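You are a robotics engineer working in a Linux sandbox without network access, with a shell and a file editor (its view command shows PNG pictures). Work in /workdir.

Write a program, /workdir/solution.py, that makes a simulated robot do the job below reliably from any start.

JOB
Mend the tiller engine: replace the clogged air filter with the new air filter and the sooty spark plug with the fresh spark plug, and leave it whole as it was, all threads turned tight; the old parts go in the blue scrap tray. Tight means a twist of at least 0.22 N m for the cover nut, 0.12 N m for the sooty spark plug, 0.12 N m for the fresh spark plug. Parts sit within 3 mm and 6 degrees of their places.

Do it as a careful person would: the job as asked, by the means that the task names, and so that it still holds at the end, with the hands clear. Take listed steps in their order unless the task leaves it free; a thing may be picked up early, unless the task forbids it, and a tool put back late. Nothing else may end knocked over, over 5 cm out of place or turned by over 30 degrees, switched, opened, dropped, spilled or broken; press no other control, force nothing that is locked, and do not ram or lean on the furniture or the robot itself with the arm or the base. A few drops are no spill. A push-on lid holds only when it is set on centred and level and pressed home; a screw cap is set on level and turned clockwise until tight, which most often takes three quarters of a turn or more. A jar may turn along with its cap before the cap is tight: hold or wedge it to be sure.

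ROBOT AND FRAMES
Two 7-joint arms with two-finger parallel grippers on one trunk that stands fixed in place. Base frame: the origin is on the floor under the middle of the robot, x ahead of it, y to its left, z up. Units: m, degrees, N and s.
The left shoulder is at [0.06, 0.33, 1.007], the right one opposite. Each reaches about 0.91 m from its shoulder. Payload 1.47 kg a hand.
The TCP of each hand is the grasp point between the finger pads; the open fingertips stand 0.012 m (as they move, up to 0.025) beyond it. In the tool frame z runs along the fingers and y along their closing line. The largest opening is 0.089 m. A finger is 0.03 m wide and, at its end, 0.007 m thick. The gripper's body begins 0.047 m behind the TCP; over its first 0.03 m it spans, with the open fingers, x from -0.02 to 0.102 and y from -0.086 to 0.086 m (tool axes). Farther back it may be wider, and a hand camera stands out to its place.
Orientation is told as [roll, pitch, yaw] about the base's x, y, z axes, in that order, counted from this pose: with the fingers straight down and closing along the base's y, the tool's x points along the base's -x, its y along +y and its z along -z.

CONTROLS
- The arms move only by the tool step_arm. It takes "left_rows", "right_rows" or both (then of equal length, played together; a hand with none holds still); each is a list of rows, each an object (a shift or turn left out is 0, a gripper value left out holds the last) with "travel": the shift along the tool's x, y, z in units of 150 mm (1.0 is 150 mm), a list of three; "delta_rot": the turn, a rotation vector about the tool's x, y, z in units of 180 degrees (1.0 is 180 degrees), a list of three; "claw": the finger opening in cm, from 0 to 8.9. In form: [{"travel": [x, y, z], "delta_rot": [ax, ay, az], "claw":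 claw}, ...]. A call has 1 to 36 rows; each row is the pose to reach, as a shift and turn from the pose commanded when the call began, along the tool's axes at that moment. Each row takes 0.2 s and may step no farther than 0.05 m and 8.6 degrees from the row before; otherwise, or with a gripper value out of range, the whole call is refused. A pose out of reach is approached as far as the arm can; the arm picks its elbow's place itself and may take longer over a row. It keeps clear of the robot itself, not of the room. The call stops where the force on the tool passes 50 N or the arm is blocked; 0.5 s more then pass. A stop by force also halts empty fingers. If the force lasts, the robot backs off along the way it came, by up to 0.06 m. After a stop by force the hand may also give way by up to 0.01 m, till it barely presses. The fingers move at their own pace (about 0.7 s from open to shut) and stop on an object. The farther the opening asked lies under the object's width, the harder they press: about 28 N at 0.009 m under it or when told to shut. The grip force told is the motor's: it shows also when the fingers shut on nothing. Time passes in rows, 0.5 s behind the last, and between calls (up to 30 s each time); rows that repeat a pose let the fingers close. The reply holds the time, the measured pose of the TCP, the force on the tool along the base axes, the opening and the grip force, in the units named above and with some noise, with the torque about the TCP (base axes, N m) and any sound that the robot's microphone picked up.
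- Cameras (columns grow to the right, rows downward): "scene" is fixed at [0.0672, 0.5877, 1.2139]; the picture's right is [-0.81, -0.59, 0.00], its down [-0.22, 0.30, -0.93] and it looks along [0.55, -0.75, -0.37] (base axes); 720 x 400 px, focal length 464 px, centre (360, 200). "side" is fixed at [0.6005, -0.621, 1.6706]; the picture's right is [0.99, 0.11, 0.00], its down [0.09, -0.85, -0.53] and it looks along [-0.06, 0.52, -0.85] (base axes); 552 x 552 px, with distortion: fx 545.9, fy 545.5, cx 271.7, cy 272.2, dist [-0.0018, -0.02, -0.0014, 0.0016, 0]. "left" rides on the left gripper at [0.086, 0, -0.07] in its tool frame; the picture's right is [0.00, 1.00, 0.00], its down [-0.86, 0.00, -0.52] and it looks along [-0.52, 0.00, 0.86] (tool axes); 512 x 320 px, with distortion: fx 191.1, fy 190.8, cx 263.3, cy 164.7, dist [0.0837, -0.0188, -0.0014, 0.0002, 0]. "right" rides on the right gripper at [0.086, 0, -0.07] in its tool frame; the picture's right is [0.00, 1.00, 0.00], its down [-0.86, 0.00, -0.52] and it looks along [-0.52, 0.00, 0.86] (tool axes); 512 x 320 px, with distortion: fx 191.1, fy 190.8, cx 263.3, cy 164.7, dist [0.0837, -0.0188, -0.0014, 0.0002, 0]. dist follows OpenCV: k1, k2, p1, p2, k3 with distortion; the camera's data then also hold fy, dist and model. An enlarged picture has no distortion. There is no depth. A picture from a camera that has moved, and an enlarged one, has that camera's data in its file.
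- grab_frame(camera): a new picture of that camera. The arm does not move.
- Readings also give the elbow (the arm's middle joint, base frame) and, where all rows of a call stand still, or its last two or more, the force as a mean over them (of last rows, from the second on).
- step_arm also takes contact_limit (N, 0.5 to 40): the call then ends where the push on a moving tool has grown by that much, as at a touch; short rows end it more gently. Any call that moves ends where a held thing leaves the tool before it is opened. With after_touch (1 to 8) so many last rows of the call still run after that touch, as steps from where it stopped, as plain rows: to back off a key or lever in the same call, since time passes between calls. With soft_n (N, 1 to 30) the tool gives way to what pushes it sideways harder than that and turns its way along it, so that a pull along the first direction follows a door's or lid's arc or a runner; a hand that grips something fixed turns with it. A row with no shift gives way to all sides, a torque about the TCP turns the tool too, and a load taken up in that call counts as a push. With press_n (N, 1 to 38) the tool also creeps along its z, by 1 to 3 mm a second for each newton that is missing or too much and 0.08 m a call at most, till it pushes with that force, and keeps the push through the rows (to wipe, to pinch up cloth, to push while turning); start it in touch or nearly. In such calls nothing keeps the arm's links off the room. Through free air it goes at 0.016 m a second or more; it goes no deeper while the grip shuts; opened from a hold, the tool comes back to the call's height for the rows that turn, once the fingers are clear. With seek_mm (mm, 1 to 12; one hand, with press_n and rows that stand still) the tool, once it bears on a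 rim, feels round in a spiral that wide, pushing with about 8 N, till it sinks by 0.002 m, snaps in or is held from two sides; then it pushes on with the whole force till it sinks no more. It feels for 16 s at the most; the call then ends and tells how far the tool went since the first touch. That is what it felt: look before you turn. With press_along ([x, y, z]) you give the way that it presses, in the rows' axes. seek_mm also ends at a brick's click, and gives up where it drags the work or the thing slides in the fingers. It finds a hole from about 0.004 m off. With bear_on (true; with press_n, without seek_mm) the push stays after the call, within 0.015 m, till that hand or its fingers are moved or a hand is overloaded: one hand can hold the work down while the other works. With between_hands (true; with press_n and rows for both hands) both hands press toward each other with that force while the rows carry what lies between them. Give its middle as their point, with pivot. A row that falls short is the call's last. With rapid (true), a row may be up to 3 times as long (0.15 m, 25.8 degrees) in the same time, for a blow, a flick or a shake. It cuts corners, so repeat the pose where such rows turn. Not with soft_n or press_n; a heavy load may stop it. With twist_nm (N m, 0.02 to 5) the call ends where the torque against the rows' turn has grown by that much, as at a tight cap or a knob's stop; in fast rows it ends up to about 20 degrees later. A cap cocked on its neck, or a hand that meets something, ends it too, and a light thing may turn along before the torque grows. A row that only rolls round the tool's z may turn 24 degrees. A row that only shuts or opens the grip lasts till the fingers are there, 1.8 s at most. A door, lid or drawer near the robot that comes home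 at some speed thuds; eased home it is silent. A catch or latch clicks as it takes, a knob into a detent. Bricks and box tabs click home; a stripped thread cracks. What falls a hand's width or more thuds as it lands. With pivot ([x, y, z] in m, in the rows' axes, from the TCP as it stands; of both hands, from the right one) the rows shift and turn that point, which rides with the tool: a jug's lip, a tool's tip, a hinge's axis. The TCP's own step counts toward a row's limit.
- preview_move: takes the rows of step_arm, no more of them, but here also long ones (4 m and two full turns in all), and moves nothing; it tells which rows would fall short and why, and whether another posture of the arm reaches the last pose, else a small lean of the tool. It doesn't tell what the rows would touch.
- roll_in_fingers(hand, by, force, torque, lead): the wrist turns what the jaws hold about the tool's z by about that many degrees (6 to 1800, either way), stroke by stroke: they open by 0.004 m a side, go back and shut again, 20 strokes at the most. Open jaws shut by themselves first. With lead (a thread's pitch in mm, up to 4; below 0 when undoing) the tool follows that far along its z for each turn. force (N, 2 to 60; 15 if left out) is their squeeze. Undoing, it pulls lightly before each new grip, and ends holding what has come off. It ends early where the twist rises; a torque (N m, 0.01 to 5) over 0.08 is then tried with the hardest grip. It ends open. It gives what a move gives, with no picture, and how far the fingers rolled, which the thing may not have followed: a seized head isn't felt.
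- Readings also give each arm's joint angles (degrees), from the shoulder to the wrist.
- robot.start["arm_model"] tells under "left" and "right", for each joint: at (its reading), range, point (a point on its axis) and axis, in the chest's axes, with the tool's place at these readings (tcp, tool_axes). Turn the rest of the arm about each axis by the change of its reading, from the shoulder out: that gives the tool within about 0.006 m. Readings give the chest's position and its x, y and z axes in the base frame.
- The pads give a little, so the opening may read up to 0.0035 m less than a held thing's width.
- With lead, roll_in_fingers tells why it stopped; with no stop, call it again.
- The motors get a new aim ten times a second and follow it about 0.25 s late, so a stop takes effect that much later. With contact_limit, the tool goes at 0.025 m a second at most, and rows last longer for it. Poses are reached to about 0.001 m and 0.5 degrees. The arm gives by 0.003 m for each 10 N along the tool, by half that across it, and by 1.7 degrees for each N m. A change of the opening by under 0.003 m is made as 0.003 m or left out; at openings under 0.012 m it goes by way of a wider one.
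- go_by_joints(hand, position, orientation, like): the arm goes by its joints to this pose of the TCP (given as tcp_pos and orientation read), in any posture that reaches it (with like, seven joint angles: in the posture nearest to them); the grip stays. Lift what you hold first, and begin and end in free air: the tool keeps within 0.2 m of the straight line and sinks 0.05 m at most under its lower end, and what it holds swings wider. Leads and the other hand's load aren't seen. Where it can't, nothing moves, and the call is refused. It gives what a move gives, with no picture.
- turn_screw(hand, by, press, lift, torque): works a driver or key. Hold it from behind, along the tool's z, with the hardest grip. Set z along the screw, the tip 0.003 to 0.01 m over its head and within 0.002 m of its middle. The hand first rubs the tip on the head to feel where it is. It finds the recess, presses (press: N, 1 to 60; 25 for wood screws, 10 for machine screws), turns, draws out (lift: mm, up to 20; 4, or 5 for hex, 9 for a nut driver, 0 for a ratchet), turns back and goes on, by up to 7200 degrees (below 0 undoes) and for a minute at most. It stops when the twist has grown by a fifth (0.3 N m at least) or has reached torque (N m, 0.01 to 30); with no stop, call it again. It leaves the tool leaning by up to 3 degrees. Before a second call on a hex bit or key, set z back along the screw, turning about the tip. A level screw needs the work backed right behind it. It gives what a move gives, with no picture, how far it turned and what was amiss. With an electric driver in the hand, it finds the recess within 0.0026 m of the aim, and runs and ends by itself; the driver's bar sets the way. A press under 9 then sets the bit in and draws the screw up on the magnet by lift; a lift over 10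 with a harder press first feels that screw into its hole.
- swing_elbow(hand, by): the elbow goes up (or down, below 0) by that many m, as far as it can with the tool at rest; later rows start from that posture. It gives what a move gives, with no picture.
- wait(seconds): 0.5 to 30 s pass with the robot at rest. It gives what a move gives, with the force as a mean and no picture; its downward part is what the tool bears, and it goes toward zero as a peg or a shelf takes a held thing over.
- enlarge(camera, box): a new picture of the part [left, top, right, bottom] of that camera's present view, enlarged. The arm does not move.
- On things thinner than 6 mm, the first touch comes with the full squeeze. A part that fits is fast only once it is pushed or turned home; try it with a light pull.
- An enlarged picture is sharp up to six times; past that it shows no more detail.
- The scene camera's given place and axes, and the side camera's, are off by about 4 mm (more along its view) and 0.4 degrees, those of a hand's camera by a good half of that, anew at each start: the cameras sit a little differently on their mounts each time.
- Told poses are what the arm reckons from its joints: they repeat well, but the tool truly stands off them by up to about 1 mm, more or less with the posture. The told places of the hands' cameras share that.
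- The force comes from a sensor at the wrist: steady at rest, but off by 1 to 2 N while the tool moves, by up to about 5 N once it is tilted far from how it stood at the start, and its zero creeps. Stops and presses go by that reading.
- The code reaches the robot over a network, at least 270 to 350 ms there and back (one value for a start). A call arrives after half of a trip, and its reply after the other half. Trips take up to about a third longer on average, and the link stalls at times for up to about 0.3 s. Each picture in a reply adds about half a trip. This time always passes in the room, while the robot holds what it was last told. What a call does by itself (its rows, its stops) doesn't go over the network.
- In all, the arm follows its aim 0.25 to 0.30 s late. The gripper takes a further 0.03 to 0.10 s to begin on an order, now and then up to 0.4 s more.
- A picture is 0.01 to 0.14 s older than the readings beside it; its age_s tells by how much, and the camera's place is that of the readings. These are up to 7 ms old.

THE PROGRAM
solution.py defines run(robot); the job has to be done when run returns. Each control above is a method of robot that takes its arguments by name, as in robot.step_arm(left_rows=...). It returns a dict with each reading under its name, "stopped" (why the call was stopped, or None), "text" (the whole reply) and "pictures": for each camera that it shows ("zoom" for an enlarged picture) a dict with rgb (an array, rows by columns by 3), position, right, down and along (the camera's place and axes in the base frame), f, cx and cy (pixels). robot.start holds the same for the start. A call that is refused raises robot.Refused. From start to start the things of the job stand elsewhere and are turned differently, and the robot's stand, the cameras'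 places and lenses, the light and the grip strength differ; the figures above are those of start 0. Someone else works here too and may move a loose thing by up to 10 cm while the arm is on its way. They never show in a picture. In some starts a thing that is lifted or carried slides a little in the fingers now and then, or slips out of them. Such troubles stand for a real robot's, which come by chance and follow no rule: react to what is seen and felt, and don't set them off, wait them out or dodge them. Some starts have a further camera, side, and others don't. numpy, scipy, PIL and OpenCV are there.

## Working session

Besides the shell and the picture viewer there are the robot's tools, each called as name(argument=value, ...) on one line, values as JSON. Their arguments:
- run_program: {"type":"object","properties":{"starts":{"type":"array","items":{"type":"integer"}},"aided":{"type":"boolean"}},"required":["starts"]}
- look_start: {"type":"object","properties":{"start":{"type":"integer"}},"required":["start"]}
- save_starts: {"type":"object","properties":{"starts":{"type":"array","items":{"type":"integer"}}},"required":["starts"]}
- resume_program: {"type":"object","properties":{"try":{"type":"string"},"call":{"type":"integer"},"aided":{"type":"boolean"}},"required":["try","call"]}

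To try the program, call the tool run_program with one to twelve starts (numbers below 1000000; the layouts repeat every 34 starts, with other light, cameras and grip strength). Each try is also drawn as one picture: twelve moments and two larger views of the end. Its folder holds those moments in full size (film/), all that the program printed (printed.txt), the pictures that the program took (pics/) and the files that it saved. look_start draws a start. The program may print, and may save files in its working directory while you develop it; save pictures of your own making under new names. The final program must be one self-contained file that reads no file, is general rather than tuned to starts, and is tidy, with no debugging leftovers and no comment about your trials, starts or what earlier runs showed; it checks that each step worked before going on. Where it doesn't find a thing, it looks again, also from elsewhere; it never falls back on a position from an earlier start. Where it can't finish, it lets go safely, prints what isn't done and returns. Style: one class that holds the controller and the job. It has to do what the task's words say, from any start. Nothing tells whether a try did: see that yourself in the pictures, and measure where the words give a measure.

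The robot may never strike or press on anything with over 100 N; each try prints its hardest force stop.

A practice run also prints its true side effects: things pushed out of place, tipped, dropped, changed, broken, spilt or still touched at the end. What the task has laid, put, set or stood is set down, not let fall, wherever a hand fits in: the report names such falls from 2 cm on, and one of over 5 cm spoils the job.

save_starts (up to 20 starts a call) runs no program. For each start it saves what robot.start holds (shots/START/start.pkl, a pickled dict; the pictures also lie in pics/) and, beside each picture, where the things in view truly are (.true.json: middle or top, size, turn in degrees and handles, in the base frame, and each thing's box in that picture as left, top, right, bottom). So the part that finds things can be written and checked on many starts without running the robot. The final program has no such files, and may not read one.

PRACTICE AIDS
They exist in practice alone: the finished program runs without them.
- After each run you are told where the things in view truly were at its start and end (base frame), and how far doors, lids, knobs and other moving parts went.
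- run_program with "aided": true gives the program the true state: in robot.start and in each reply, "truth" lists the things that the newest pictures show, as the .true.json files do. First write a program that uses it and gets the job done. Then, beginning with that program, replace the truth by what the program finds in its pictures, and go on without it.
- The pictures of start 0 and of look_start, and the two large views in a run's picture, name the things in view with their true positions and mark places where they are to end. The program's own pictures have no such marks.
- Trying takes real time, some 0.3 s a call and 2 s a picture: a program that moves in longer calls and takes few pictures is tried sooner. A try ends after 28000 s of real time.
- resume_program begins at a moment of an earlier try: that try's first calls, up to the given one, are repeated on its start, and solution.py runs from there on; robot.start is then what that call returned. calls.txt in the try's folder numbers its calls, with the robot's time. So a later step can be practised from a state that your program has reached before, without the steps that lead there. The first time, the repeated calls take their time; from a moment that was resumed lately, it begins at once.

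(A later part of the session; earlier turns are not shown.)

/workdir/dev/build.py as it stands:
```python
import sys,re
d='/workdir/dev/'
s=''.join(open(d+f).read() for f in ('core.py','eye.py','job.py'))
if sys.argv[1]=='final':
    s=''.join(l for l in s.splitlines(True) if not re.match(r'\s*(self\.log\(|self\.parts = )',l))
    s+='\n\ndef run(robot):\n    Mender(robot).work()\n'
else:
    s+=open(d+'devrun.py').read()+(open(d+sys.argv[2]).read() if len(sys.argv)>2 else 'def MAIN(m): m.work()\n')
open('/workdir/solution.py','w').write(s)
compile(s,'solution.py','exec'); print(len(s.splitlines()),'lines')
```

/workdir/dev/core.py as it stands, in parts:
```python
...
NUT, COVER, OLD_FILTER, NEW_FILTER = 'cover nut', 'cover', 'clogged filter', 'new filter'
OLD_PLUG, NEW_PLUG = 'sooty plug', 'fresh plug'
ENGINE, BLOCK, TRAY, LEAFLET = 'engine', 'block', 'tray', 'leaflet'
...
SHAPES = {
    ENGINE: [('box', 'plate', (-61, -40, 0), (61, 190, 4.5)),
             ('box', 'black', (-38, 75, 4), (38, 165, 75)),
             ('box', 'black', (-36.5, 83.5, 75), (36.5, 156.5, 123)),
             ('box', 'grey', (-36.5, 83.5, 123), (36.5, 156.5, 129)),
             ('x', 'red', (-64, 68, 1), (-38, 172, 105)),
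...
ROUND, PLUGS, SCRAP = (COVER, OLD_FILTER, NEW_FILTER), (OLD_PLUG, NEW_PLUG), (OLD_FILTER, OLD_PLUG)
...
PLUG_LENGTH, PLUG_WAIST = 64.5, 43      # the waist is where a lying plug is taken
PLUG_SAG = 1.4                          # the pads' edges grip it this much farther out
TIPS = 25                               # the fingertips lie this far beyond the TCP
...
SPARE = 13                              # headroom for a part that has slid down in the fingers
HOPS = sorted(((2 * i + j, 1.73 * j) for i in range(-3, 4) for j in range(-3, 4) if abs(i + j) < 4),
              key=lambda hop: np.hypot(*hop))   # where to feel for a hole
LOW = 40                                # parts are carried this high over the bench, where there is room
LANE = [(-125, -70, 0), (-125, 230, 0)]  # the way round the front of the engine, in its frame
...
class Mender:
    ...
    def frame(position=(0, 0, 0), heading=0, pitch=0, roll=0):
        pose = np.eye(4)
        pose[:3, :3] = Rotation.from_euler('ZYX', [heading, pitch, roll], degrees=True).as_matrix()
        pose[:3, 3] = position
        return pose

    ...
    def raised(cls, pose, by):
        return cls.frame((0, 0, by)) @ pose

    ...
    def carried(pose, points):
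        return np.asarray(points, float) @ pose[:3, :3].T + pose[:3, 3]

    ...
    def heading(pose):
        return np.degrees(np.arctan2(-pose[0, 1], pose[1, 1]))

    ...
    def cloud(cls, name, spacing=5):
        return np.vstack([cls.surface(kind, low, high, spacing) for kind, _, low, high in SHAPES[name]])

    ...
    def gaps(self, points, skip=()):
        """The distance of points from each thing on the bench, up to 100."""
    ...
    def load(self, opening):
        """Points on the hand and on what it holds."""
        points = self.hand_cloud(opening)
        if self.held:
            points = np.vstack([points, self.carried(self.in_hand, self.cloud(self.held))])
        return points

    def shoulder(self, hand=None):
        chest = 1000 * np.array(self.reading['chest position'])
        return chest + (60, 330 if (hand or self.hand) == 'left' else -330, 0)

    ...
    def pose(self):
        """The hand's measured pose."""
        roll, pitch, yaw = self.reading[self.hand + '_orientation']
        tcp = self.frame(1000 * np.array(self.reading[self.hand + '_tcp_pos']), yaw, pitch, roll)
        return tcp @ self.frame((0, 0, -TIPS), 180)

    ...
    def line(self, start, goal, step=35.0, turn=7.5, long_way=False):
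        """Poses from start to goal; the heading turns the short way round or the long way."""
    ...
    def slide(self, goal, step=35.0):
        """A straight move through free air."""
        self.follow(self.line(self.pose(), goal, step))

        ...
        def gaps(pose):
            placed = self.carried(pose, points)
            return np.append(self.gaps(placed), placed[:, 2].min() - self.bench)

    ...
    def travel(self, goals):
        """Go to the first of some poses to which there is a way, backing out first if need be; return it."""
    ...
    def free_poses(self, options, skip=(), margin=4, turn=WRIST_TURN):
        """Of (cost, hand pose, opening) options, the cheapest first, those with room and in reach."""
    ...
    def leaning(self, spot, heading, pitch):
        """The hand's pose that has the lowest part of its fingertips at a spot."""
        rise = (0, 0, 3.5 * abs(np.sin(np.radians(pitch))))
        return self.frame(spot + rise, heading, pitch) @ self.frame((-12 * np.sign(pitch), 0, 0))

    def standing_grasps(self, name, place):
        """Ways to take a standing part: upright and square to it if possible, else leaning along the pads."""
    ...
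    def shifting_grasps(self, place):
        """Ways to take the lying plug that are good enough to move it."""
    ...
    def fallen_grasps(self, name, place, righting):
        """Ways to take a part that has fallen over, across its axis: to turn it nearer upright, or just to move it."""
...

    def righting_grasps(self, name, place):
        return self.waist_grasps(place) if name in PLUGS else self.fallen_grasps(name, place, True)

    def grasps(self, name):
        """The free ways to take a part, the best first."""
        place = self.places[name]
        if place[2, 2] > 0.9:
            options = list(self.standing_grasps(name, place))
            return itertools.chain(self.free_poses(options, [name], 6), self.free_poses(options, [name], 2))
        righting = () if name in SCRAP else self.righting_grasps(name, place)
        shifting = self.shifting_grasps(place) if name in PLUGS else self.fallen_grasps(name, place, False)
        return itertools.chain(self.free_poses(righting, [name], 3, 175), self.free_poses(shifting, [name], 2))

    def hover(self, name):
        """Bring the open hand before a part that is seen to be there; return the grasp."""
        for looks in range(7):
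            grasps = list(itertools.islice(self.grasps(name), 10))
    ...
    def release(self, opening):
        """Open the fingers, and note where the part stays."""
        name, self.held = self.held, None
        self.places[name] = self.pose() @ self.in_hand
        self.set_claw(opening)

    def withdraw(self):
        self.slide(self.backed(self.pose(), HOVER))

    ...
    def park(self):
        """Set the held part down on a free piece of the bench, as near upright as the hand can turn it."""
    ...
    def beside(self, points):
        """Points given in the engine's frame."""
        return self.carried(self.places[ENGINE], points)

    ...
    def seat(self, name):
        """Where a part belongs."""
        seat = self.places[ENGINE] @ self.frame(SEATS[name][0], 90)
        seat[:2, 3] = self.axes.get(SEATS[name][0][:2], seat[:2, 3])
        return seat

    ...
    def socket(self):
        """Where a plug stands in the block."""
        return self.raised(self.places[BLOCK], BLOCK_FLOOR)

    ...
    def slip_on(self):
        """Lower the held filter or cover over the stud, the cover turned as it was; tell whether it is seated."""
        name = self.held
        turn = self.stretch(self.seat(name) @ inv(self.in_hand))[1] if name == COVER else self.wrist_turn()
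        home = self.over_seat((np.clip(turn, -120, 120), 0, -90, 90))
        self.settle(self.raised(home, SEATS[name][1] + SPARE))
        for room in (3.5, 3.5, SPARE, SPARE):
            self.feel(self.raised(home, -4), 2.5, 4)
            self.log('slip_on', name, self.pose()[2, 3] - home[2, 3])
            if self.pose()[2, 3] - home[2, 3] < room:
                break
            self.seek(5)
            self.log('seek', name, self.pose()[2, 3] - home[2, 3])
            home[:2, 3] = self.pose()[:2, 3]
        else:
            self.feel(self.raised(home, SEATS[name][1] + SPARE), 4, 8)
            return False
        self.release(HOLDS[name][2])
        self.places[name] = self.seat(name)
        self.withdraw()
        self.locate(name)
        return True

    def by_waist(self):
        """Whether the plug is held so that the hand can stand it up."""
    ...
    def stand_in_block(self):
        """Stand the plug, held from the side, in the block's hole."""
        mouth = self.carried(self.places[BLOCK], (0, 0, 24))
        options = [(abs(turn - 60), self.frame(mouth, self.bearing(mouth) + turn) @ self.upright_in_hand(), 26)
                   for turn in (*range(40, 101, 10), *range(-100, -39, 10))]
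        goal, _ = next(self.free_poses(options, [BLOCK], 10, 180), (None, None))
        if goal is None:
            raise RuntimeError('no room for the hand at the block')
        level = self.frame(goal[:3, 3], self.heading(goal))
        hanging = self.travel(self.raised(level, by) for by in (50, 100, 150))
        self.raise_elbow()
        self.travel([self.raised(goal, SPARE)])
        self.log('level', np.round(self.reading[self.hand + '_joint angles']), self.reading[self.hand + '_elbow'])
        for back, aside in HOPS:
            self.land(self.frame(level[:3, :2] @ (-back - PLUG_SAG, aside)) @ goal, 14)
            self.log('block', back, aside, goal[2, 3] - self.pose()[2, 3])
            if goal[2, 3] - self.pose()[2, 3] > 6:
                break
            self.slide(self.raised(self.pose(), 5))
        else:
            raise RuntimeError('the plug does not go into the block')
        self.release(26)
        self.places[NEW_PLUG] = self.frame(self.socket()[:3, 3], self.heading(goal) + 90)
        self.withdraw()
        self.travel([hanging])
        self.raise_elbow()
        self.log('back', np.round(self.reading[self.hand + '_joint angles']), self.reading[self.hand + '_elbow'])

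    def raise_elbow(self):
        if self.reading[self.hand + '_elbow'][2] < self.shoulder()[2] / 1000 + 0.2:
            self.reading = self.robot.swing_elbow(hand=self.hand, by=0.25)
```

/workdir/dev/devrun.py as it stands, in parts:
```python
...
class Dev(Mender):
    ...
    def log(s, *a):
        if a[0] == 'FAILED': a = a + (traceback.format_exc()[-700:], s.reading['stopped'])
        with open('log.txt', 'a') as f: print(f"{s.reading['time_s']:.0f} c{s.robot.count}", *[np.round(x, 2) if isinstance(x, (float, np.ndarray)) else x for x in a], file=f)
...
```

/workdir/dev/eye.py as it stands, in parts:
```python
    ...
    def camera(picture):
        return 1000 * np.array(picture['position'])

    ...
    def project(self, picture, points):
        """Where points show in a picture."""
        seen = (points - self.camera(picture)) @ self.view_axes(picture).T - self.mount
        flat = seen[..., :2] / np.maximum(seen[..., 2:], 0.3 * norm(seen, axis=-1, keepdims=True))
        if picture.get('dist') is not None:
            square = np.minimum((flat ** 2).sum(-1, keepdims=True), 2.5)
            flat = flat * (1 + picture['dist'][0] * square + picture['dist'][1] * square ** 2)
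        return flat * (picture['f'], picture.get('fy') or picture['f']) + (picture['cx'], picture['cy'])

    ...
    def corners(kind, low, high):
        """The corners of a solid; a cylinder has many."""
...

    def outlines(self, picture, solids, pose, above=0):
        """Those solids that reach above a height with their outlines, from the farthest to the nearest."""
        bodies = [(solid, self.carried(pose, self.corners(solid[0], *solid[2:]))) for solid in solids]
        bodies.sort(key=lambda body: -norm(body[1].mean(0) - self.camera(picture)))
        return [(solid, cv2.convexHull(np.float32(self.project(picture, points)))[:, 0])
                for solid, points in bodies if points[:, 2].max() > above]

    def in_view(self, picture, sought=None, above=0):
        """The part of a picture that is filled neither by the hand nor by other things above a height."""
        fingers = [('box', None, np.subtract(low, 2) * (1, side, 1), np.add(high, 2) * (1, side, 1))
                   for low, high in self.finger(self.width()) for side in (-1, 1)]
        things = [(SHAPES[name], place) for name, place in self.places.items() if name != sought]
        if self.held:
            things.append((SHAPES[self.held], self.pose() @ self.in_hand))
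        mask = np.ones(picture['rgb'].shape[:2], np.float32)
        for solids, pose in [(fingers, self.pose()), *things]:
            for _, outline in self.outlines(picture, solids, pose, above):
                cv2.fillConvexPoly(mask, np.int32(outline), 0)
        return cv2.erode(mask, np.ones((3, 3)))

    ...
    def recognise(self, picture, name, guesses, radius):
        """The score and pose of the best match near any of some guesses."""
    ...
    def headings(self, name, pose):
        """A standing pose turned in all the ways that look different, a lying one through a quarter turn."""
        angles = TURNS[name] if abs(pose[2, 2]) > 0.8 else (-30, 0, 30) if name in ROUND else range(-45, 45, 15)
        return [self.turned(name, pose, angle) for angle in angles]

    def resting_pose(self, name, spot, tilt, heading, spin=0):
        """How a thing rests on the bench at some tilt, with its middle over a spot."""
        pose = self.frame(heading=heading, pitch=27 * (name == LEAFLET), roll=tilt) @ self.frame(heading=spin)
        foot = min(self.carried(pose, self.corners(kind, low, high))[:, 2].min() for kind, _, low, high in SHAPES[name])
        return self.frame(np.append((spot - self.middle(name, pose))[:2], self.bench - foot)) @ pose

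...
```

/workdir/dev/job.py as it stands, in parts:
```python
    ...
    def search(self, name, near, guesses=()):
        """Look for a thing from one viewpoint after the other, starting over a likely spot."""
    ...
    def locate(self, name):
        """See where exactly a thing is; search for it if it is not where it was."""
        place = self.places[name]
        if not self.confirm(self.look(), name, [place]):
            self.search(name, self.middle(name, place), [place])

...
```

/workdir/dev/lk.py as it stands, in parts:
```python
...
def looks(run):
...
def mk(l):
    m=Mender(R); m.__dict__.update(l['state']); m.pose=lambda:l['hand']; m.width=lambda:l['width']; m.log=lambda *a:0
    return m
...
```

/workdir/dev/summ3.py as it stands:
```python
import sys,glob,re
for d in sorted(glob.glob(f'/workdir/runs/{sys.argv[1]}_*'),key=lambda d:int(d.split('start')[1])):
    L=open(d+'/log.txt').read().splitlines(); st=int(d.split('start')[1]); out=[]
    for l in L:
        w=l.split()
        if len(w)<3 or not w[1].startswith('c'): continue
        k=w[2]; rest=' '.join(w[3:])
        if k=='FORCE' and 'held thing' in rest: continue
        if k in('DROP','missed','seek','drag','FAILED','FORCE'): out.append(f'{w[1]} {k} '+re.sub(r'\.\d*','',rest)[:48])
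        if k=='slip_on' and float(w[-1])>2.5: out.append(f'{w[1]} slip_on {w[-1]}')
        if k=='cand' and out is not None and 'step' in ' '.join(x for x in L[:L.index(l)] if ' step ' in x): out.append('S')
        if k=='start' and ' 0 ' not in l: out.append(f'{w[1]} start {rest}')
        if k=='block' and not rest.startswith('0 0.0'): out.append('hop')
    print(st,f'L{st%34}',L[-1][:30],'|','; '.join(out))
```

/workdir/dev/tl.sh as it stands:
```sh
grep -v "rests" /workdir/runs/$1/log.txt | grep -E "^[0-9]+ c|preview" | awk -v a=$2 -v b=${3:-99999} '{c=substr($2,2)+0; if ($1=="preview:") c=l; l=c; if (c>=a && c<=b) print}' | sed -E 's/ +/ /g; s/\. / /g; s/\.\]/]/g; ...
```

View /workdir/dev/m1.png

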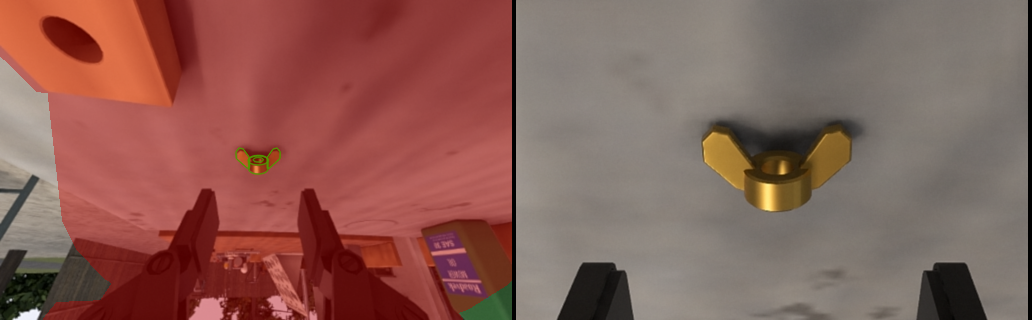

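```bash
cd /workdir/dev; cat > t14.py <<'E'
import glob,re,sys,collections,numpy as np
S=collections.defaultdict(list)
for d in sorted(sum([glob.glob(f'/workdir/runs/{r}_*') for r in sys.argv[1:]],[])):
    step='survey'; prev=''
    for l in open(d+'/log.txt'):
        w=l.split()
        if len(w)<4 or not w[1].startswith('c') or w[2]=='rests': continue
        if w[2]=='step': step=w[3]
        if w[2]=='see':
            m=re.search(r'see (.*?) (-?[\d.]+) at \[(.*?)\]',l); z=float(m[3].split()[2]); y=float(m[3].split()[1])
            if prev not in('cand','see_c'):
                S[(step,m[1],'high' if z>800 else 'block' if 783<z<792 else 'low')].append((float(m[2]),d[-3:],w[1])); prev='see'
            else: prev='see_c'
            last=w[1]
        else: prev=w[2]
        if prev=='see_c' : pass
for k in sorted(S):
    v=sorted(S[k]); print(k,len(v),'med',v[len(v)//2][0],' '.join(f'{a}({b}{c})' for a,b,c in v[:4]))
E
python t14.py 034 035; cd ..; awk '/ step 0 /{f=1} f' runs/035_start125/log.txt | grep -v rests | grep -B2 -m1 " cand " | cut -c1-100;  sh dev/tl.sh 035_start122 210 240 12
```

```text
('0', 'cover nut', 'high') 24 med 2.15 1.99(121c45) 1.99(126c49) 2.03(110c50) 2.04(124c47)
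('0', 'cover nut', 'low') 21 med 2.19 2.05(121c137) 2.05(124c152) 2.07(110c148) 2.07(126c141)
('1', 'cover', 'high') 24 med 1.97 1.17(125c144) 1.43(120c148) 1.63(110c152) 1.65(109c163)
('1', 'cover', 'low') 24 med 2.16 1.51(125c160) 1.6(120c164) 1.6(121c168) 1.77(109c177)
('2', 'clogged filter', 'high') 24 med 1.94 1.5(124c176) 1.53(121c172) 1.6(126c162) 1.61(110c169)
('2', 'clogged filter', 'low') 24 med 1.8 1.25(104c194) 1.31(106c184) 1.45(109c205) 1.47(120c188)
('2', 'tray', 'low') 24 med 1.63 1.47(122c187) 1.5(127c207) 1.55(106c177) 1.55(126c179)
('3', 'new filter', 'high') 24 med 2.04 1.55(110c231) 1.55(121c212) 1.63(109c226) 1.64(124c238)
('3', 'new filter', 'low') 32 med 2.23 1.67(110c211) 1.67(121c198) 1.71(110c196) 1.75(108c196)
('4', 'cover', 'high') 24 med 1.2 0.87(120c228) 0.87(125c234) 0.97(108c235) 0.98(109c250)
('4', 'cover', 'low') 26 med 2.15 0.82(122c228) 1.3(120c212) 1.7(118c229) 1.73(125c214)
('5', 'cover nut', 'low') 24 med 2.18 0.0(123c290) 2.0(121c238) 2.06(124c282) 2.07(126c245)
('6', 'sooty plug', 'high') 23 med 1.85 1.52(121c334) 1.55(126c334) 1.57(110c350) 1.6(124c362)
('6', 'sooty plug', 'low') 23 med 1.59 1.44(107c404) 1.45(122c448) 1.48(110c433) 1.51(125c453)
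('6', 'tray', 'low') 23 med 1.1 0.91(112c402) 1.0(117c416) 1.0(119c397) 1.0(121c402)
('7', 'block', 'low') 23 med 2.12 1.58(121c413) 1.68(124c440) 1.71(110c437) 1.74(126c405)
('7', 'fresh plug', 'block') 26 med 0.63 0.37(117c455) 0.4(110c466) 0.4(121c722) 0.46(121c484)
('7', 'fresh plug', 'low') 31 med 1.17 0.85(109c432) 0.88(115c409) 0.99(105c431) 1.01(116c425)
425 c230 slip_on cover -0.2
428 c234   see cover 0.87 at [600. -82. 866.] h 91 shift 0.8
431 c237  cand cover [0.67, 0.63, 0.59, 0.58]
c212 see new filter 1.97 at [ 600 -183 856] h 91 shift 1.3
c212 step 4 cover
c216 see cover 2.03 at [ 732 -252 773] h 82 shift 0.0
c222 shut 0.0
c223 missed cover True 59.9 [ 0.44 -0.58 -0.5 ]
c228 see cover 0.82 at [ 758 -197 773] h 82 shift 60.1
c231 cand cover [2.59, 1.55, 1.02, 0.97]
c232 see cover 1.29 at [ 761 -195 773] h [180 -90] shift 63.3
c233 see cover 2.22 at [ 759 -196 773] h [180 -90] shift 0.7
c237 see cover 1.85 at [ 763 -197 773] h 0 shift 4.0
```

```bash
cd /workdir/dev; python - <<'E'
c=open('core.py').read(); e=open('eye.py').read(); j=open('job.py').read()
def rep(s,a,b):
    assert s.count(a)==1,(s.count(a),a); return s.replace(a,b)
e=rep(e,'''    def outlines(self, picture, solids, pose, above=0):
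        """Those solids that reach above a height with their outlines, from the farthest to the nearest."""
        bodies = [(solid, self.carried(pose, self.corners(solid[0], *solid[2:]))) for solid in solids]
        bodies.sort(key=lambda body: -norm(body[1].mean(0) - self.camera(picture)))
        return [(solid, cv2.convexHull(np.float32(self.project(picture, points)))[:, 0])
                for solid, points in bodies if points[:, 2].max() > above]
''','''    def outlines(self, picture, solids, pose):
        """Solids with their outlines, from the farthest to the nearest."""
        bodies = [(solid, self.carried(pose, self.corners(solid[0], *solid[2:]))) for solid in solids]
        bodies.sort(key=lambda body: -norm(body[1].mean(0) - self.camera(picture)))
        return [(solid, cv2.convexHull(np.float32(self.project(picture, points)))[:, 0]) for solid, points in bodies]
''')
e=rep(e,'''            for _, outline in self.outlines(picture, solids, pose, above):
                cv2.fillConvexPoly(mask, np.int32(outline), 0)
''','''            for kind, _, low, high in solids:
                points = self.carried(pose, self.corners(kind, low, high))
                ahead = points[(points - self.camera(picture)) @ picture['along'] > 0]
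                if len(ahead) and points[:, 2].max() > above:
                    cv2.fillConvexPoly(mask, cv2.convexHull(np.int32(self.project(picture, ahead))), 0)
''')
e=rep(e,"0.3 * norm(seen, axis=-1, keepdims=True))","0.3 * norm(seen[..., :2], axis=-1, keepdims=True) + 1)")
open('eye.py','w').write(e)
E
cat > t15.py <<'E'
from lk import *
l=[l for l in looks('035_start123') if l['call']==290][0]; m=mk(l); pic=load(l['file'])
print(m.recognise(pic,NUT,m.headings(NUT,l['guess']),18)[0])
a=[];b=[];c=[]
for d in sorted(glob.glob('/workdir/runs/03[45]_*')):
    L=looks(os.path.basename(d))
    for l in L:
        if l['name']==BLOCK and l['hand'][2,3]<830 and l['file']:
            m=mk(l); m.places[BLOCK]=l['pose']; m.places.pop(NEW_PLUG,None); a.append(round(m.recognise(load(l['file']),NEW_PLUG,m.headings(NEW_PLUG,m.socket()),18)[0],2))
        if l['name']==NEW_FILTER and l['pose'][2,3]>800 and l['file']:
            m=mk(l); m.places.pop(COVER,None); b.append(round(m.recognise(load(l['file']),COVER,[m.seat(COVER)],18)[0],2))
        if l['name']==OLD_FILTER and l['pose'][2,3]>800 and l['file']:
            m=mk(l); m.places.pop(COVER,None); c.append(round(m.recognise(load(l['file']),COVER,[m.seat(COVER)],18)[0],2))
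print('plug in empty block',sorted(a)[-6:]); print('cover on new filter',sorted(b)[-6:]); print('cover on old filter',sorted(c)[-6:])
E
OMP_NUM_THREADS=1 python t15.py; python lk.py 035_start120:228 035_start125:234 034_start108:235
```

```text
1.8899222612380981
plug in empty block [0.09, 0.09, 0.11, 0.15, 0.23, 0.31]
cover on new filter [0.38, 0.39, 0.39, 0.45, 0.48, 0.48]
cover on old filter [0.48, 0.51, 1.0, 1.1, 1.43, 1.55]
```

View /workdir/dev/m1.png

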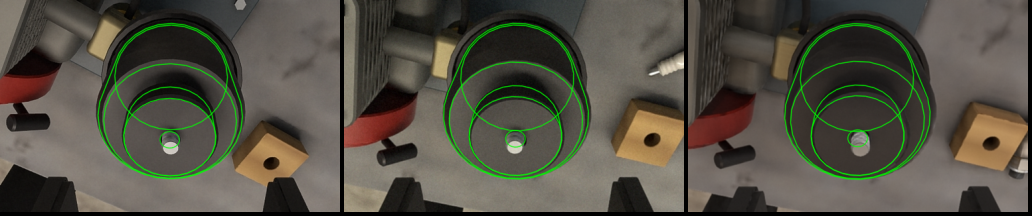

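```bash
cd /workdir/dev; python - <<'E'
c=open('core.py').read(); e=open('eye.py').read(); j=open('job.py').read()
def rep(s,a,b):
    assert s.count(a)==1,(s.count(a),a); return s.replace(a,b)
c=rep(c,'''HOPS = sorted(((2 * i + j, 1.73 * j) for i in range(-3, 4) for j in range(-3, 4) if abs(i + j) < 4),
              key=lambda hop: np.hypot(*hop))   # where to feel for a hole
''','''# Where to feel for the block's hole; a plug can slide along the fingers, but not across them.
HOPS = sorted(((2 * i + j % 2, 1.73 * j) for i in range(-5, 5) for j in range(-2, 3)),
              key=lambda hop: np.hypot(hop[0], 1.4 * hop[1]))
''')
c=rep(c,"PLUG_SAG = 1.4 ","PLUG_SAG = 0.8 ")
c=rep(c,'''        self.places[name] = self.seat(name)
        self.withdraw()
        self.locate(name)
''','''        self.places[name] = self.seat(name)
        if name == COVER:
            self.places.pop(NEW_FILTER, None)
        self.withdraw()
        self.locate(name)
''')
c=rep(c,'''        """Stand the plug, held from the side, in the block's hole."""
''','''        """Stand the plug, held from the side, in the block's hole; lay it down again if it does not go in."""
''')
c=rep(c,'''            if goal[2, 3] - self.pose()[2, 3] > 6:
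                break
            self.slide(self.raised(self.pose(), 5))
        else:
            raise RuntimeError('the plug does not go into the block')
        self.release(26)
        self.places[NEW_PLUG] = self.frame(self.socket()[:3, 3], self.heading(goal) + 90)
        self.withdraw()
        self.travel([hanging])
        self.raise_elbow()
''','''            if goal[2, 3] - self.pose()[2, 3] > 6:
                self.release(26)
                self.places[NEW_PLUG] = self.frame(self.socket()[:3, 3], self.heading(goal) + 90)
                self.withdraw()
                break
            self.slide(self.raised(self.pose(), 5))
        self.travel([hanging])
        self.raise_elbow()
        if self.held:
            self.park()
''')
open('core.py','w').write(c)
E
grep -n "PLUG_SAG" core.py; grep -n "^LOW\|^HOPS\|^SPARE" -A1 core.py
```

```text
117:PLUG_SAG = 0.8                          # the pads' edges grip it this much farther out
955:            self.land(self.frame(level[:3, :2] @ (-back - PLUG_SAG, aside)) @ goal, 14)
122:SPARE = 13                              # headroom for a part that has slid down in the fingers
123-# Where to feel for the block's hole; a plug can slide along the fingers, but not across them.
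124:HOPS = sorted(((2 * i + j % 2, 1.73 * j) for i in range(-5, 5) for j in range(-2, 3)),
125-              key=lambda hop: np.hypot(hop[0], 1.4 * hop[1]))
126:LOW = 40                                # parts are carried this high over the bench, where there is room
127-LANE = [(-125, -70, 0), (-125, 230, 0)]  # the way round the front of the engine, in its frame
```

```bash
cd /workdir/dev; sed -i 's/^PLUG_SAG = 0.8 /PLUG_SAG = 1.0 /' core.py; python build.py dev
```

```text
1493 lines
```

run_program(starts=[128,129,130,131,132,133,134,135,136,137,138,139])

```text
start 128: the program ran to its end; ended at 944 s after 524 calls; force stops 0; side effects: none; picture: runs/036_start128/film.png
truly, at the start (base frame, m): new air filter middle [0.652, -0.218, 0.764], turned 70.0 degrees; air cleaner cover middle [0.6, -0.082, 0.865], turned -90.0 degrees; fresh spark plug middle [0.543, -0.266, 0.749], turned 69.0 degrees; cover nut middle [0.6, -0.082, 0.909], turned -90.0 degrees; sooty spark plug middle [0.6, 0.038, 0.895], turned -90.0 degrees; blue scrap tray top [0.61, 0.27, 0.744], turned -90.0 degrees
truly, at the end (base frame, m): new air filter middle [0.601, -0.082, 0.856], turned 84.0 degrees; air cleaner cover middle [0.601, -0.082, 0.865], turned -90.0 degrees; fresh spark plug middle [0.6, 0.038, 0.895], turned -55.0 degrees; cover nut middle [0.6, -0.082, 0.909], turned -103.0 degrees; clogged air filter middle [0.642, 0.213, 0.768], turned -88.0 degrees; sooty spark plug middle [0.588, 0.255, 0.753], turned -88.0 degrees; blue scrap tray top [0.61, 0.27, 0.744], turned -90.0 degrees; scrap tray middle [0.61, 0.27, 0.755], turned -90.0 degrees; leaflet middle [0.894, 0.02, 0.873], turned -78.0 degrees
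The engine is mended.

start 129: the program ran to its end; ended at 961 s after 545 calls; force stops 0; side effects: none; picture: runs/036_start129/film.png
truly, at the start (base frame, m): new air filter middle [0.747, -0.117, 0.764], turned 158.0 degrees; air cleaner cover middle [0.6, -0.032, 0.865], turned -90.0 degrees; fresh spark plug middle [0.524, -0.214, 0.749], turned 94.0 degrees; cover nut middle [0.6, -0.032, 0.909], turned -90.0 degrees; sooty spark plug middle [0.6, 0.088, 0.895], turned -90.0 degrees; blue scrap tray top [0.61, 0.32, 0.744], turned -90.0 degrees
truly, at the end (base frame, m): new air filter middle [0.601, -0.032, 0.856], turned 172.0 degrees; air cleaner cover middle [0.599, -0.033, 0.865], turned -90.0 degrees; fresh spark plug middle [0.6, 0.088, 0.895], turned -52.0 degrees; cover nut middle [0.6, -0.032, 0.909], turned -102.0 degrees; clogged air filter middle [0.644, 0.265, 0.768], turned -101.0 degrees; sooty spark plug middle [0.586, 0.314, 0.753], turned 124.0 degrees; blue scrap tray top [0.61, 0.32, 0.744], turned -90.0 degrees; scrap tray middle [0.61, 0.32, 0.755], turned -90.0 degrees; leaflet middle [0.913, 0.074, 0.873], turned -88.0 degrees
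The engine is mended.

start 130: the program ran to its end; ended at 919 s after 512 calls; force stops 0; side effects: none; picture: runs/036_start130/film.png
truly, at the start (base frame, m): new air filter middle [0.468, -0.162, 0.764], turned -37.0 degrees; air cleaner cover middle [0.6, -0.032, 0.865], turned -90.0 degrees; fresh spark plug middle [0.702, -0.256, 0.749], turned 45.0 degrees; cover nut middle [0.6, -0.032, 0.909], turned -90.0 degrees; sooty spark plug middle [0.6, 0.088, 0.895], turned -90.0 degrees; blue scrap tray top [0.61, 0.32, 0.744], turned -90.0 degrees
truly, at the end (base frame, m): new air filter middle [0.601, -0.032, 0.856], turned -30.0 degrees; air cleaner cover middle [0.599, -0.033, 0.865], turned -90.0 degrees; fresh spark plug middle [0.6, 0.088, 0.895], turned -53.0 degrees; cover nut middle [0.6, -0.032, 0.909], turned -101.0 degrees; clogged air filter middle [0.629, 0.26, 0.768], turned -100.0 degrees; sooty spark plug middle [0.575, 0.32, 0.753], turned 155.0 degrees; blue scrap tray top [0.61, 0.32, 0.744], turned -90.0 degrees; scrap tray middle [0.61, 0.32, 0.755], turned -90.0 degrees
The engine is mended.

start 131: the program ran to its end; ended at 930 s after 500 calls; force stops 0; side effects: none; picture: runs/036_start131/film.png
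truly, at the start (base frame, m): new air filter middle [0.504, -0.27, 0.764], turned -153.0 degrees; air cleaner cover middle [0.6, -0.032, 0.865], turned -90.0 degrees; fresh spark plug middle [0.576, -0.092, 0.749], turned 80.0 degrees; cover nut middle [0.6, -0.032, 0.909], turned -90.0 degrees; sooty spark plug middle [0.6, 0.088, 0.895], turned -90.0 degrees; blue scrap tray top [0.61, 0.32, 0.744], turned -90.0 degrees; scrap tray middle [0.61, 0.32, 0.755], turned -90.0 degrees
truly, at the end (base frame, m): new air filter middle [0.6, -0.031, 0.856], turned -133.0 degrees; air cleaner cover middle [0.6, -0.032, 0.865], turned -90.0 degrees; fresh spark plug middle [0.6, 0.088, 0.895], turned 150.0 degrees; cover nut middle [0.6, -0.032, 0.909], turned -97.0 degrees; clogged air filter middle [0.642, 0.266, 0.768], turned -101.0 degrees; sooty spark plug middle [0.589, 0.307, 0.753], turned -78.0 degrees; blue scrap tray top [0.61, 0.32, 0.744], turned -90.0 degrees; scrap tray middle [0.61, 0.32, 0.755], turned -90.0 degrees
The engine is mended.

start 132: the program ran to its end; ended at 1156 s after 581 calls; force stops 0; side effects: none; picture: runs/036_start132/film.png
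truly, at the start (base frame, m): new air filter middle [0.648, 0.004, 0.764], turned 80.0 degrees; air cleaner cover middle [0.6, 0.168, 0.865], turned -90.0 degrees; fresh spark plug middle [0.685, 0.18, 0.749], turned -142.0 degrees; cover nut middle [0.6, 0.168, 0.909], turned -90.0 degrees; sooty spark plug middle [0.6, 0.288, 0.895], turned -90.0 degrees; blue scrap tray top [0.61, 0.52, 0.744], turned -90.0 degrees
truly, at the end (base frame, m): new air filter middle [0.6, 0.168, 0.856], turned 92.0 degrees; air cleaner cover middle [0.599, 0.167, 0.865], turned -90.0 degrees; fresh spark plug middle [0.6, 0.288, 0.895], turned 75.0 degrees; cover nut middle [0.6, 0.168, 0.909], turned 58.0 degrees; clogged air filter middle [0.573, 0.569, 0.768], turned -58.0 degrees; sooty spark plug middle [0.588, 0.5, 0.753], turned 145.0 degrees; blue scrap tray top [0.61, 0.52, 0.744], turned -90.0 degrees; scrap tray middle [0.61, 0.52, 0.755], turned -90.0 degrees
The engine is mended.

start 133: the program ran to its end; ended at 897 s after 519 calls; force stops 0; side effects: none; picture: runs/036_start133/film.png
truly, at the start (base frame, m): new air filter middle [0.746, -0.294, 0.764], turned 88.0 degrees; air cleaner cover middle [0.6, -0.332, 0.865], turned -90.0 degrees; fresh spark plug middle [0.604, -0.551, 0.749], turned 126.0 degrees; cover nut middle [0.6, -0.332, 0.909], turned -90.0 degrees; sooty spark plug middle [0.6, -0.212, 0.895], turned -90.0 degrees; blue scrap tray top [0.61, 0.02, 0.744], turned -90.0 degrees; scrap tray middle [0.61, 0.02, 0.755], turned -90.0 degrees
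truly, at the end (base frame, m): new air filter middle [0.601, -0.332, 0.856], turned 85.0 degrees; air cleaner cover middle [0.6, -0.332, 0.865], turned -90.0 degrees; fresh spark plug middle [0.6, -0.212, 0.895], turned -77.0 degrees; cover nut middle [0.6, -0.332, 0.909], turned 53.0 degrees; clogged air filter middle [0.574, 0.069, 0.768], turned -59.0 degrees; sooty spark plug middle [0.583, -0.008, 0.753], turned -106.0 degrees; blue scrap tray top [0.61, 0.02, 0.744], turned -90.0 degrees; scrap tray middle [0.61, 0.02, 0.755], turned -90.0 degrees
The engine is mended.

start 134: the program ran to its end; ended at 893 s after 484 calls; force stops 0; side effects: none; picture: runs/036_start134/film.png
truly, at the start (base frame, m): new air filter middle [0.675, -0.137, 0.764], turned 0.0 degrees; air cleaner cover middle [0.6, -0.032, 0.865], turned -90.0 degrees; fresh spark plug middle [0.495, -0.077, 0.749], turned -40.0 degrees; cover nut middle [0.6, -0.032, 0.909], turned -90.0 degrees; sooty spark plug middle [0.6, 0.088, 0.895], turned -90.0 degrees; blue scrap tray top [0.61, 0.32, 0.744], turned -90.0 degrees
truly, at the end (base frame, m): new air filter middle [0.601, -0.032, 0.856], turned 11.0 degrees; air cleaner cover middle [0.6, -0.032, 0.865], turned -90.0 degrees; fresh spark plug middle [0.6, 0.088, 0.895], turned -52.0 degrees; cover nut middle [0.6, -0.032, 0.909], turned -100.0 degrees; clogged air filter middle [0.642, 0.265, 0.768], turned -99.0 degrees; sooty spark plug middle [0.587, 0.305, 0.753], turned -89.0 degrees; blue scrap tray top [0.61, 0.32, 0.744], turned -90.0 degrees; scrap tray middle [0.61, 0.32, 0.755], turned -90.0 degrees
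The engine is mended.

start 135: the program ran to its end; ended at 999 s after 532 calls; force stops 0; side effects: none; picture: runs/036_start135/film.png
truly, at the start (base frame, m): new air filter middle [0.716, -0.255, 0.764], turned 73.0 degrees; air cleaner cover middle [0.6, -0.132, 0.865], turned -90.0 degrees; fresh spark plug middle [0.528, -0.151, 0.752], turned 85.0 degrees; cover nut middle [0.6, -0.132, 0.909], turned -90.0 degrees; sooty spark plug middle [0.6, -0.012, 0.895], turned -90.0 degrees; blue scrap tray top [0.61, 0.22, 0.744], turned -90.0 degrees
truly, at the end (base frame, m): new air filter middle [0.6, -0.131, 0.856], turned 87.0 degrees; air cleaner cover middle [0.599, -0.133, 0.865], turned -89.0 degrees; fresh spark plug middle [0.6, -0.012, 0.895], turned -60.0 degrees; cover nut middle [0.6, -0.132, 0.909], turned -106.0 degrees; clogged air filter middle [0.642, 0.161, 0.768], turned -61.0 degrees; sooty spark plug middle [0.585, 0.214, 0.753], turned 120.0 degrees; blue scrap tray top [0.61, 0.22, 0.744], turned -90.0 degrees; scrap tray middle [0.61, 0.22, 0.755], turned -90.0 degrees; leaflet middle [0.879, 0.097, 0.873], turned -75.0 degrees
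The engine is mended.

start 136: the program ran to its end; ended at 820 s after 473 calls; force stops 0; side effects: none; picture: runs/036_start136/film.png
truly, at the start (base frame, m): new air filter middle [0.463, -0.122, 0.764], turned -27.0 degrees; air cleaner cover middle [0.6, -0.182, 0.865], turned -90.0 degrees; fresh spark plug middle [0.559, -0.414, 0.749], turned -54.0 degrees; cover nut middle [0.6, -0.182, 0.909], turned -90.0 degrees; sooty spark plug middle [0.6, -0.062, 0.895], turned -90.0 degrees; blue scrap tray top [0.61, 0.17, 0.744], turned -90.0 degrees; scrap tray middle [0.61, 0.17, 0.755], turned -90.0 degrees
truly, at the end (base frame, m): new air filter middle [0.601, -0.183, 0.856], turned -34.0 degrees; air cleaner cover middle [0.599, -0.183, 0.865], turned -89.0 degrees; fresh spark plug middle [0.68, -0.136, 0.772], turned -87.0 degrees; cover nut middle [0.6, -0.182, 0.909], turned -116.0 degrees; clogged air filter middle [0.573, 0.22, 0.768], turned -15.0 degrees; sooty spark plug middle [0.586, 0.15, 0.753], turned 115.0 degrees; blue scrap tray top [0.61, 0.17, 0.744], turned -90.0 degrees; scrap tray middle [0.61, 0.17, 0.755], turned -90.0 degrees
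Stopped: no way to take the fresh plug.
Not done: fit the fresh plug.

start 137: the program ran to its end; ended at 893 s after 497 calls; force stops 0; side effects: none; picture: runs/036_start137/film.png
truly, at the start (base frame, m): new air filter middle [0.732, -0.167, 0.764], turned 1.0 degrees; air cleaner cover middle [0.6, -0.082, 0.865], turned -90.0 degrees; fresh spark plug middle [0.663, -0.3, 0.749], turned 6.0 degrees; cover nut middle [0.6, -0.082, 0.909], turned -90.0 degrees; sooty spark plug middle [0.6, 0.038, 0.895], turned -90.0 degrees; blue scrap tray top [0.61, 0.27, 0.744], turned -90.0 degrees
truly, at the end (base frame, m): new air filter middle [0.6, -0.082, 0.856], turned 12.0 degrees; air cleaner cover middle [0.6, -0.083, 0.865], turned 1.0 degrees; fresh spark plug middle [0.6, 0.038, 0.895], turned -56.0 degrees; cover nut middle [0.6, -0.082, 0.909], turned -102.0 degrees; clogged air filter middle [0.645, 0.216, 0.768], turned -88.0 degrees; sooty spark plug middle [0.587, 0.266, 0.753], turned 122.0 degrees; blue scrap tray top [0.61, 0.27, 0.744], turned -90.0 degrees; scrap tray middle [0.61, 0.27, 0.755], turned -90.0 degrees
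The engine is mended.

start 138: the program ran to its end; ended at 901 s after 517 calls; force stops 0; side effects: none; picture: runs/036_start138/film.png
truly, at the start (base frame, m): new air filter middle [0.735, -0.227, 0.764], turned 100.0 degrees; air cleaner cover middle [0.6, -0.132, 0.865], turned -90.0 degrees; fresh spark plug middle [0.706, -0.149, 0.749], turned -75.0 degrees; cover nut middle [0.6, -0.132, 0.909], turned -90.0 degrees; sooty spark plug middle [0.6, -0.012, 0.895], turned -90.0 degrees; blue scrap tray top [0.61, 0.22, 0.744], turned -90.0 degrees
truly, at the end (base frame, m): new air filter middle [0.601, -0.131, 0.856], turned 112.0 degrees; air cleaner cover middle [0.599, -0.132, 0.865], turned -89.0 degrees; fresh spark plug middle [0.6, -0.012, 0.895], turned -60.0 degrees; cover nut middle [0.6, -0.132, 0.909], turned -108.0 degrees; clogged air filter middle [0.64, 0.161, 0.768], turned -58.0 degrees; sooty spark plug middle [0.59, 0.205, 0.753], turned -94.0 degrees; blue scrap tray top [0.61, 0.22, 0.744], turned -90.0 degrees; scrap tray middle [0.61, 0.22, 0.755], turned -90.0 degrees
The engine is mended.

start 139: the program ran to its end; ended at 970 s after 546 calls; force stops 0; side effects: none; picture: runs/036_start139/film.png
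truly, at the start (base frame, m): new air filter middle [0.73, -0.082, 0.764], turned 175.0 degrees; air cleaner cover middle [0.6, -0.032, 0.865], turned -90.0 degrees; fresh spark plug middle [0.59, -0.257, 0.749], turned 180.0 degrees; cover nut middle [0.6, -0.032, 0.909], turned -90.0 degrees; sooty spark plug middle [0.6, 0.088, 0.895], turned -90.0 degrees; blue scrap tray top [0.61, 0.32, 0.744], turned -90.0 degrees
truly, at the end (base frame, m): new air filter middle [0.601, -0.032, 0.856], turned -171.0 degrees; air cleaner cover middle [0.6, -0.032, 0.865], turned -90.0 degrees; fresh spark plug middle [0.6, 0.088, 0.895], turned -52.0 degrees; cover nut middle [0.6, -0.032, 0.909], turned -98.0 degrees; clogged air filter middle [0.644, 0.262, 0.768], turned -101.0 degrees; sooty spark plug middle [0.588, 0.303, 0.753], turned -88.0 degrees; blue scrap tray top [0.61, 0.32, 0.744], turned -90.0 degrees; scrap tray middle [0.61, 0.32, 0.755], turned -90.0 degrees
The engine is mended.
```

```bash
cd /workdir; python dev/summ3.py 036; echo; sh dev/tl.sh 036_start136 420 700 40;  sh dev/tl.sh 036_start137 205 240 10
```

```text
128 L26 944 c524 END | c431 drag [-27 -47 0 ] (True, 0, npfloat64(230)) 64; hop
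129 L27 961 c545 END | c260 slip_on 8.71; c261 seek cover 0
130 L28 919 c512 END | hop
131 L29 930 c500 END | S; c408 drag [ 47 -27 0 ] (True, 0, npfloat64(189)) 64
132 L30 1156 c581 END | c229 slip_on 16.2; c230 seek cover -0; c244 DROP cover nut [614 2 805]; S; c261 DROP cover nut [608 -4 831 ]; S; c280 DROP cover nut [544 -70 755]; S
133 L31 897 c519 END | c226 slip_on 28.5; c227 seek new filter 0
134 L32 893 c484 END | 
135 L33 999 c532 END | c203 slip_on 28.5; c204 seek new filter 0; c225 slip_on 18.6; c226 seek cover -0; hop
136 L0 820 c473 END | c178 DROP clogged filter [471 47 816 ]; S; c465 DROP fresh plug [ 694 -117 928 ]; S; c471 FAILED no way to take the fresh plug ^
137 L1 893 c497 END | c137 DROP cover nut [ 574 -372 752]; S; c152 DROP cover [ 626 -180 781 ]; S; c195 slip_on 3.2; c212 slip_on 19.9; c213 seek cover -0
138 L2 901 c517 END | 
139 L3 970 c546 END | hop

c422 see sooty plug 1.54 at [586 151 749] h [ 98 -168] shift 18.5
c422 step 7 fresh plug
c426 see block 2.22 at [ 549 -319 752] h 0 shift 0.6
c430 see fresh plug 1.15 at [ 559 -413 749] h [ 98 -145] shift 1.4
c440 shut 12.7
c444 level [ -1 37 -31 127 95 97 -158] [0.2709, -0.36, 1.2139]
c449 block 0 0.0 10.53
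c453 back [ 47 15 -48 119 14 52 -70] [0.1621, -0.277, 1.282]
c457 see fresh plug 0.97 at [ 550 -318 787] h 151 shift 1.4
c463 shut 20.8
c464 low fresh plug [123 85 0] 150
c465 FORCE 1 stopped in row 24 (right hand): the held thing left the tool; the commanded pose is now the measured one ['heard: thud'] [] ['screw_in', 
c465 DROP fresh plug [ 694.49 -117.54 928.4 ]
c469 cand fresh plug [0.6, 0.55, 0.51, 0.47]
c470 see fresh plug 0.42 at [ 680 -104 772] h 53 shift 8.7
c471 see fresh plug 1.3 at [ 680 -136 772] h 97 shift 0.7
c471 FAILED no way to take the fresh plug ^
c473 END
c209 shut 42.5
c212 slip_on cover 19.9
c213 seek cover -0.7
c214 slip_on cover -0.7
c218 see cover 2.11 at [600 -82 866] h 91 shift 0.9
c218 step 5 cover nut
c222 see cover nut 2.17 at [ 574 -372 750] h -5 shift 0.7
c226 shut 18.1
c227 low cover nut [ 30 -123 0] 0
c235 start cover nut 0 6.4
```

```bash
cd /workdir/dev; cat > t16.py <<'E'
from lk import *
import sys,itertools
l=looks('036_start128')[-1]; m=mk(l); m.reading={'chest position':[0,0,1.007]}; m.held=None
m.places={k:v for k,v in m.places.items() if k in(ENGINE,BLOCK,TRAY,LEAFLET)}; m.places[COVER]=m.seat(COVER); m.places[NUT]=m.seat(NUT)
name={'p':NEW_PLUG,'n':NUT,'c':COVER,'f':NEW_FILTER}[sys.argv[1][0]]; tilt=int(sys.argv[1][1:]); N=int(sys.argv[2])
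if name in (NUT,): m.places.pop(NUT)
if name in ROUND: m.places.pop(NUT); m.places.pop(COVER)
rng=np.random.default_rng(1); res=[]; t0=time.time()
while len(res)<N:
    xy=rng.uniform((-150,-90),(130,250)); h=rng.uniform(0,360); m.places.pop(name,None)
    P=m.resting_pose(name,m.beside((*xy,0)),tilt,h); pts=m.carried(P,m.cloud(name))
    if m.gaps(pts).min()<0.5:
        P=m.raised(P,5.1); pts=m.carried(P,m.cloud(name))
        if m.gaps(pts).min()<0.3 or abs(xy[0])>55: continue
    if m.gaps(pts,[BLOCK,TRAY,LEAFLET]).min()>45: continue
    m.places[name]=P
    g=next(m.grasps(name),None); res.append((*xy,h,g is not None))
res=np.array(res); print(sys.argv[1],'graspable',res[:,3].mean().round(2),f'{time.time()-t0:.0f}s')
im=np.full((300*2,360*2,3),255,np.uint8); T=lambda x,y:(int((260-y)*2),int((140-x)*2))
for k,_,lo,hi in SHAPES[ENGINE]: cv2.rectangle(im,T(*lo[:2]),T(*hi[:2]),(150,150,150),1)
for x,y,h,ok in res:
    d=np.array([np.sin(np.radians(h)),-np.cos(np.radians(h))])*(12 if tilt%180 else 1)
    cv2.line(im,T(x-d[0],y-d[1]),T(x+d[0],y+d[1]),(0,160,0) if ok else (0,0,255),3)
cv2.putText(im,sys.argv[1],(5,25),0,1,(0,0,0),2); cv2.imwrite(f'/tmp/g_{sys.argv[1]}.png',cv2.resize(im,None,fx=.55,fy=.55,interpolation=cv2.INTER_AREA))
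E
export OMP_NUM_THREADS=1; (python t16.py p98 120; python t16.py n122 100) & (python t16.py p0 100; python t16.py n0 100); wait; python -c "
import cv2,numpy as np
cv2.imwrite('m1.png',np.hstack([cv2.imread(f'/tmp/g_{k}.png') for k in ('p98','p0','n122','n0')]))"
```

```text
p98 graspable 0.66 50s
n122 graspable 0.3 23s
p0 graspable 0.52 178s
n0 graspable 0.5 89s
```

View /workdir/dev/m1.png

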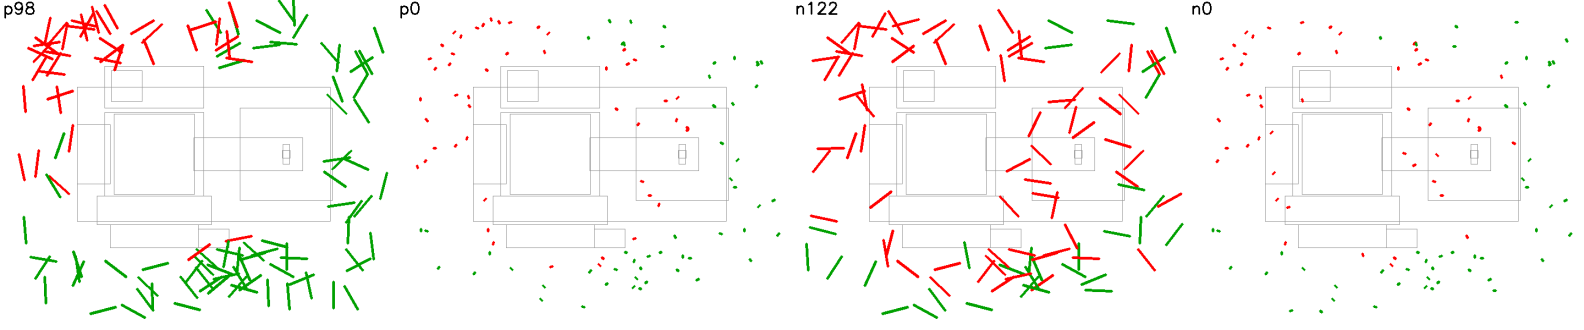

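```bash
cd /workdir/dev; cat > p9.py <<'E'
c=open('core.py').read()
def rep(s,a,b):
    assert s.count(a)==1,(s.count(a),a); return s.replace(a,b)
c=rep(c,'''    def righting_grasps(self, name, place):
''','''    def rough_grasps(self, name, place):
        """Ways to take a small part from any side, good enough to get it out of a corner."""
        points = self.carried(place, self.cloud(name))
        floor, top = points[:, 2].min(), points[:, 2].max()
        for height in {floor + 2, max(floor + 7, top - 20)} if name not in ROUND else ():
            for heading, pitch in itertools.product(range(0, 360, 15), (0, -15, 15, -30, 30, -46, 46, -58)):
                across = np.ptp(points[points[:, 2] > height] @ self.frame(heading=heading)[:3, 1])
                if across < 45:
                    pose = self.leaning(np.append(points.mean(0)[:2], height), heading, pitch)
                    yield abs(pitch) + across + height, pose, 4 * round(across / 4) + 10

    def righting_grasps(self, name, place):
''')
c=rep(c,'''        place = self.places[name]
        if place[2, 2] > 0.9:
            options = list(self.standing_grasps(name, place))
            return itertools.chain(self.free_poses(options, [name], 6), self.free_poses(options, [name], 2))
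        righting = () if name in SCRAP else self.righting_grasps(name, place)
        shifting = self.shifting_grasps(place) if name in PLUGS else self.fallen_grasps(name, place, False)
        return itertools.chain(self.free_poses(righting, [name], 3, 175), self.free_poses(shifting, [name], 2))
''','''        place = self.places[name]
        if place[2, 2] > 0.9:
            for margin in (6, 2):
                yield from self.free_poses(self.standing_grasps(name, place), [name], margin)
        else:
            if name not in SCRAP:
                yield from self.free_poses(self.righting_grasps(name, place), [name], 3, 175)
            shifting = self.shifting_grasps(place) if name in PLUGS else self.fallen_grasps(name, place, False)
            yield from self.free_poses(shifting, [name], 2)
        yield from self.free_poses(self.rough_grasps(name, place), [name], 2)
''')
open('core.py','w').write(c)
E
cp core.py core_036.py; cp job.py job_036.py; cp eye.py eye_036.py; python p9.py
sed -i 's/P=m.raised(P,5.1); pts=m.carried(P,m.cloud(name))/P=m.raised(P,5.6); pts=m.carried(P,m.cloud(name))/; s/xy=rng.uniform((-150,-90),(130,250))/xy=rng.uniform((-150,-90),(130,130))/' t16.py
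export OMP_NUM_THREADS=1; (python t16.py p98 120; python t16.py n122 100) & (python t16.py p0 60; python t16.py n0 60); wait; python -c "
import cv2,numpy as np
cv2.imwrite('m1.png',np.hstack([cv2.imread(f'/tmp/g_{k}.png') for k in ('p98','p0','n122','n0')]))"
```

```text
p98 graspable 0.87 75s
p0 graspable 0.8 176s
n122 graspable 0.76 169s
n0 graspable 0.73 138s
```

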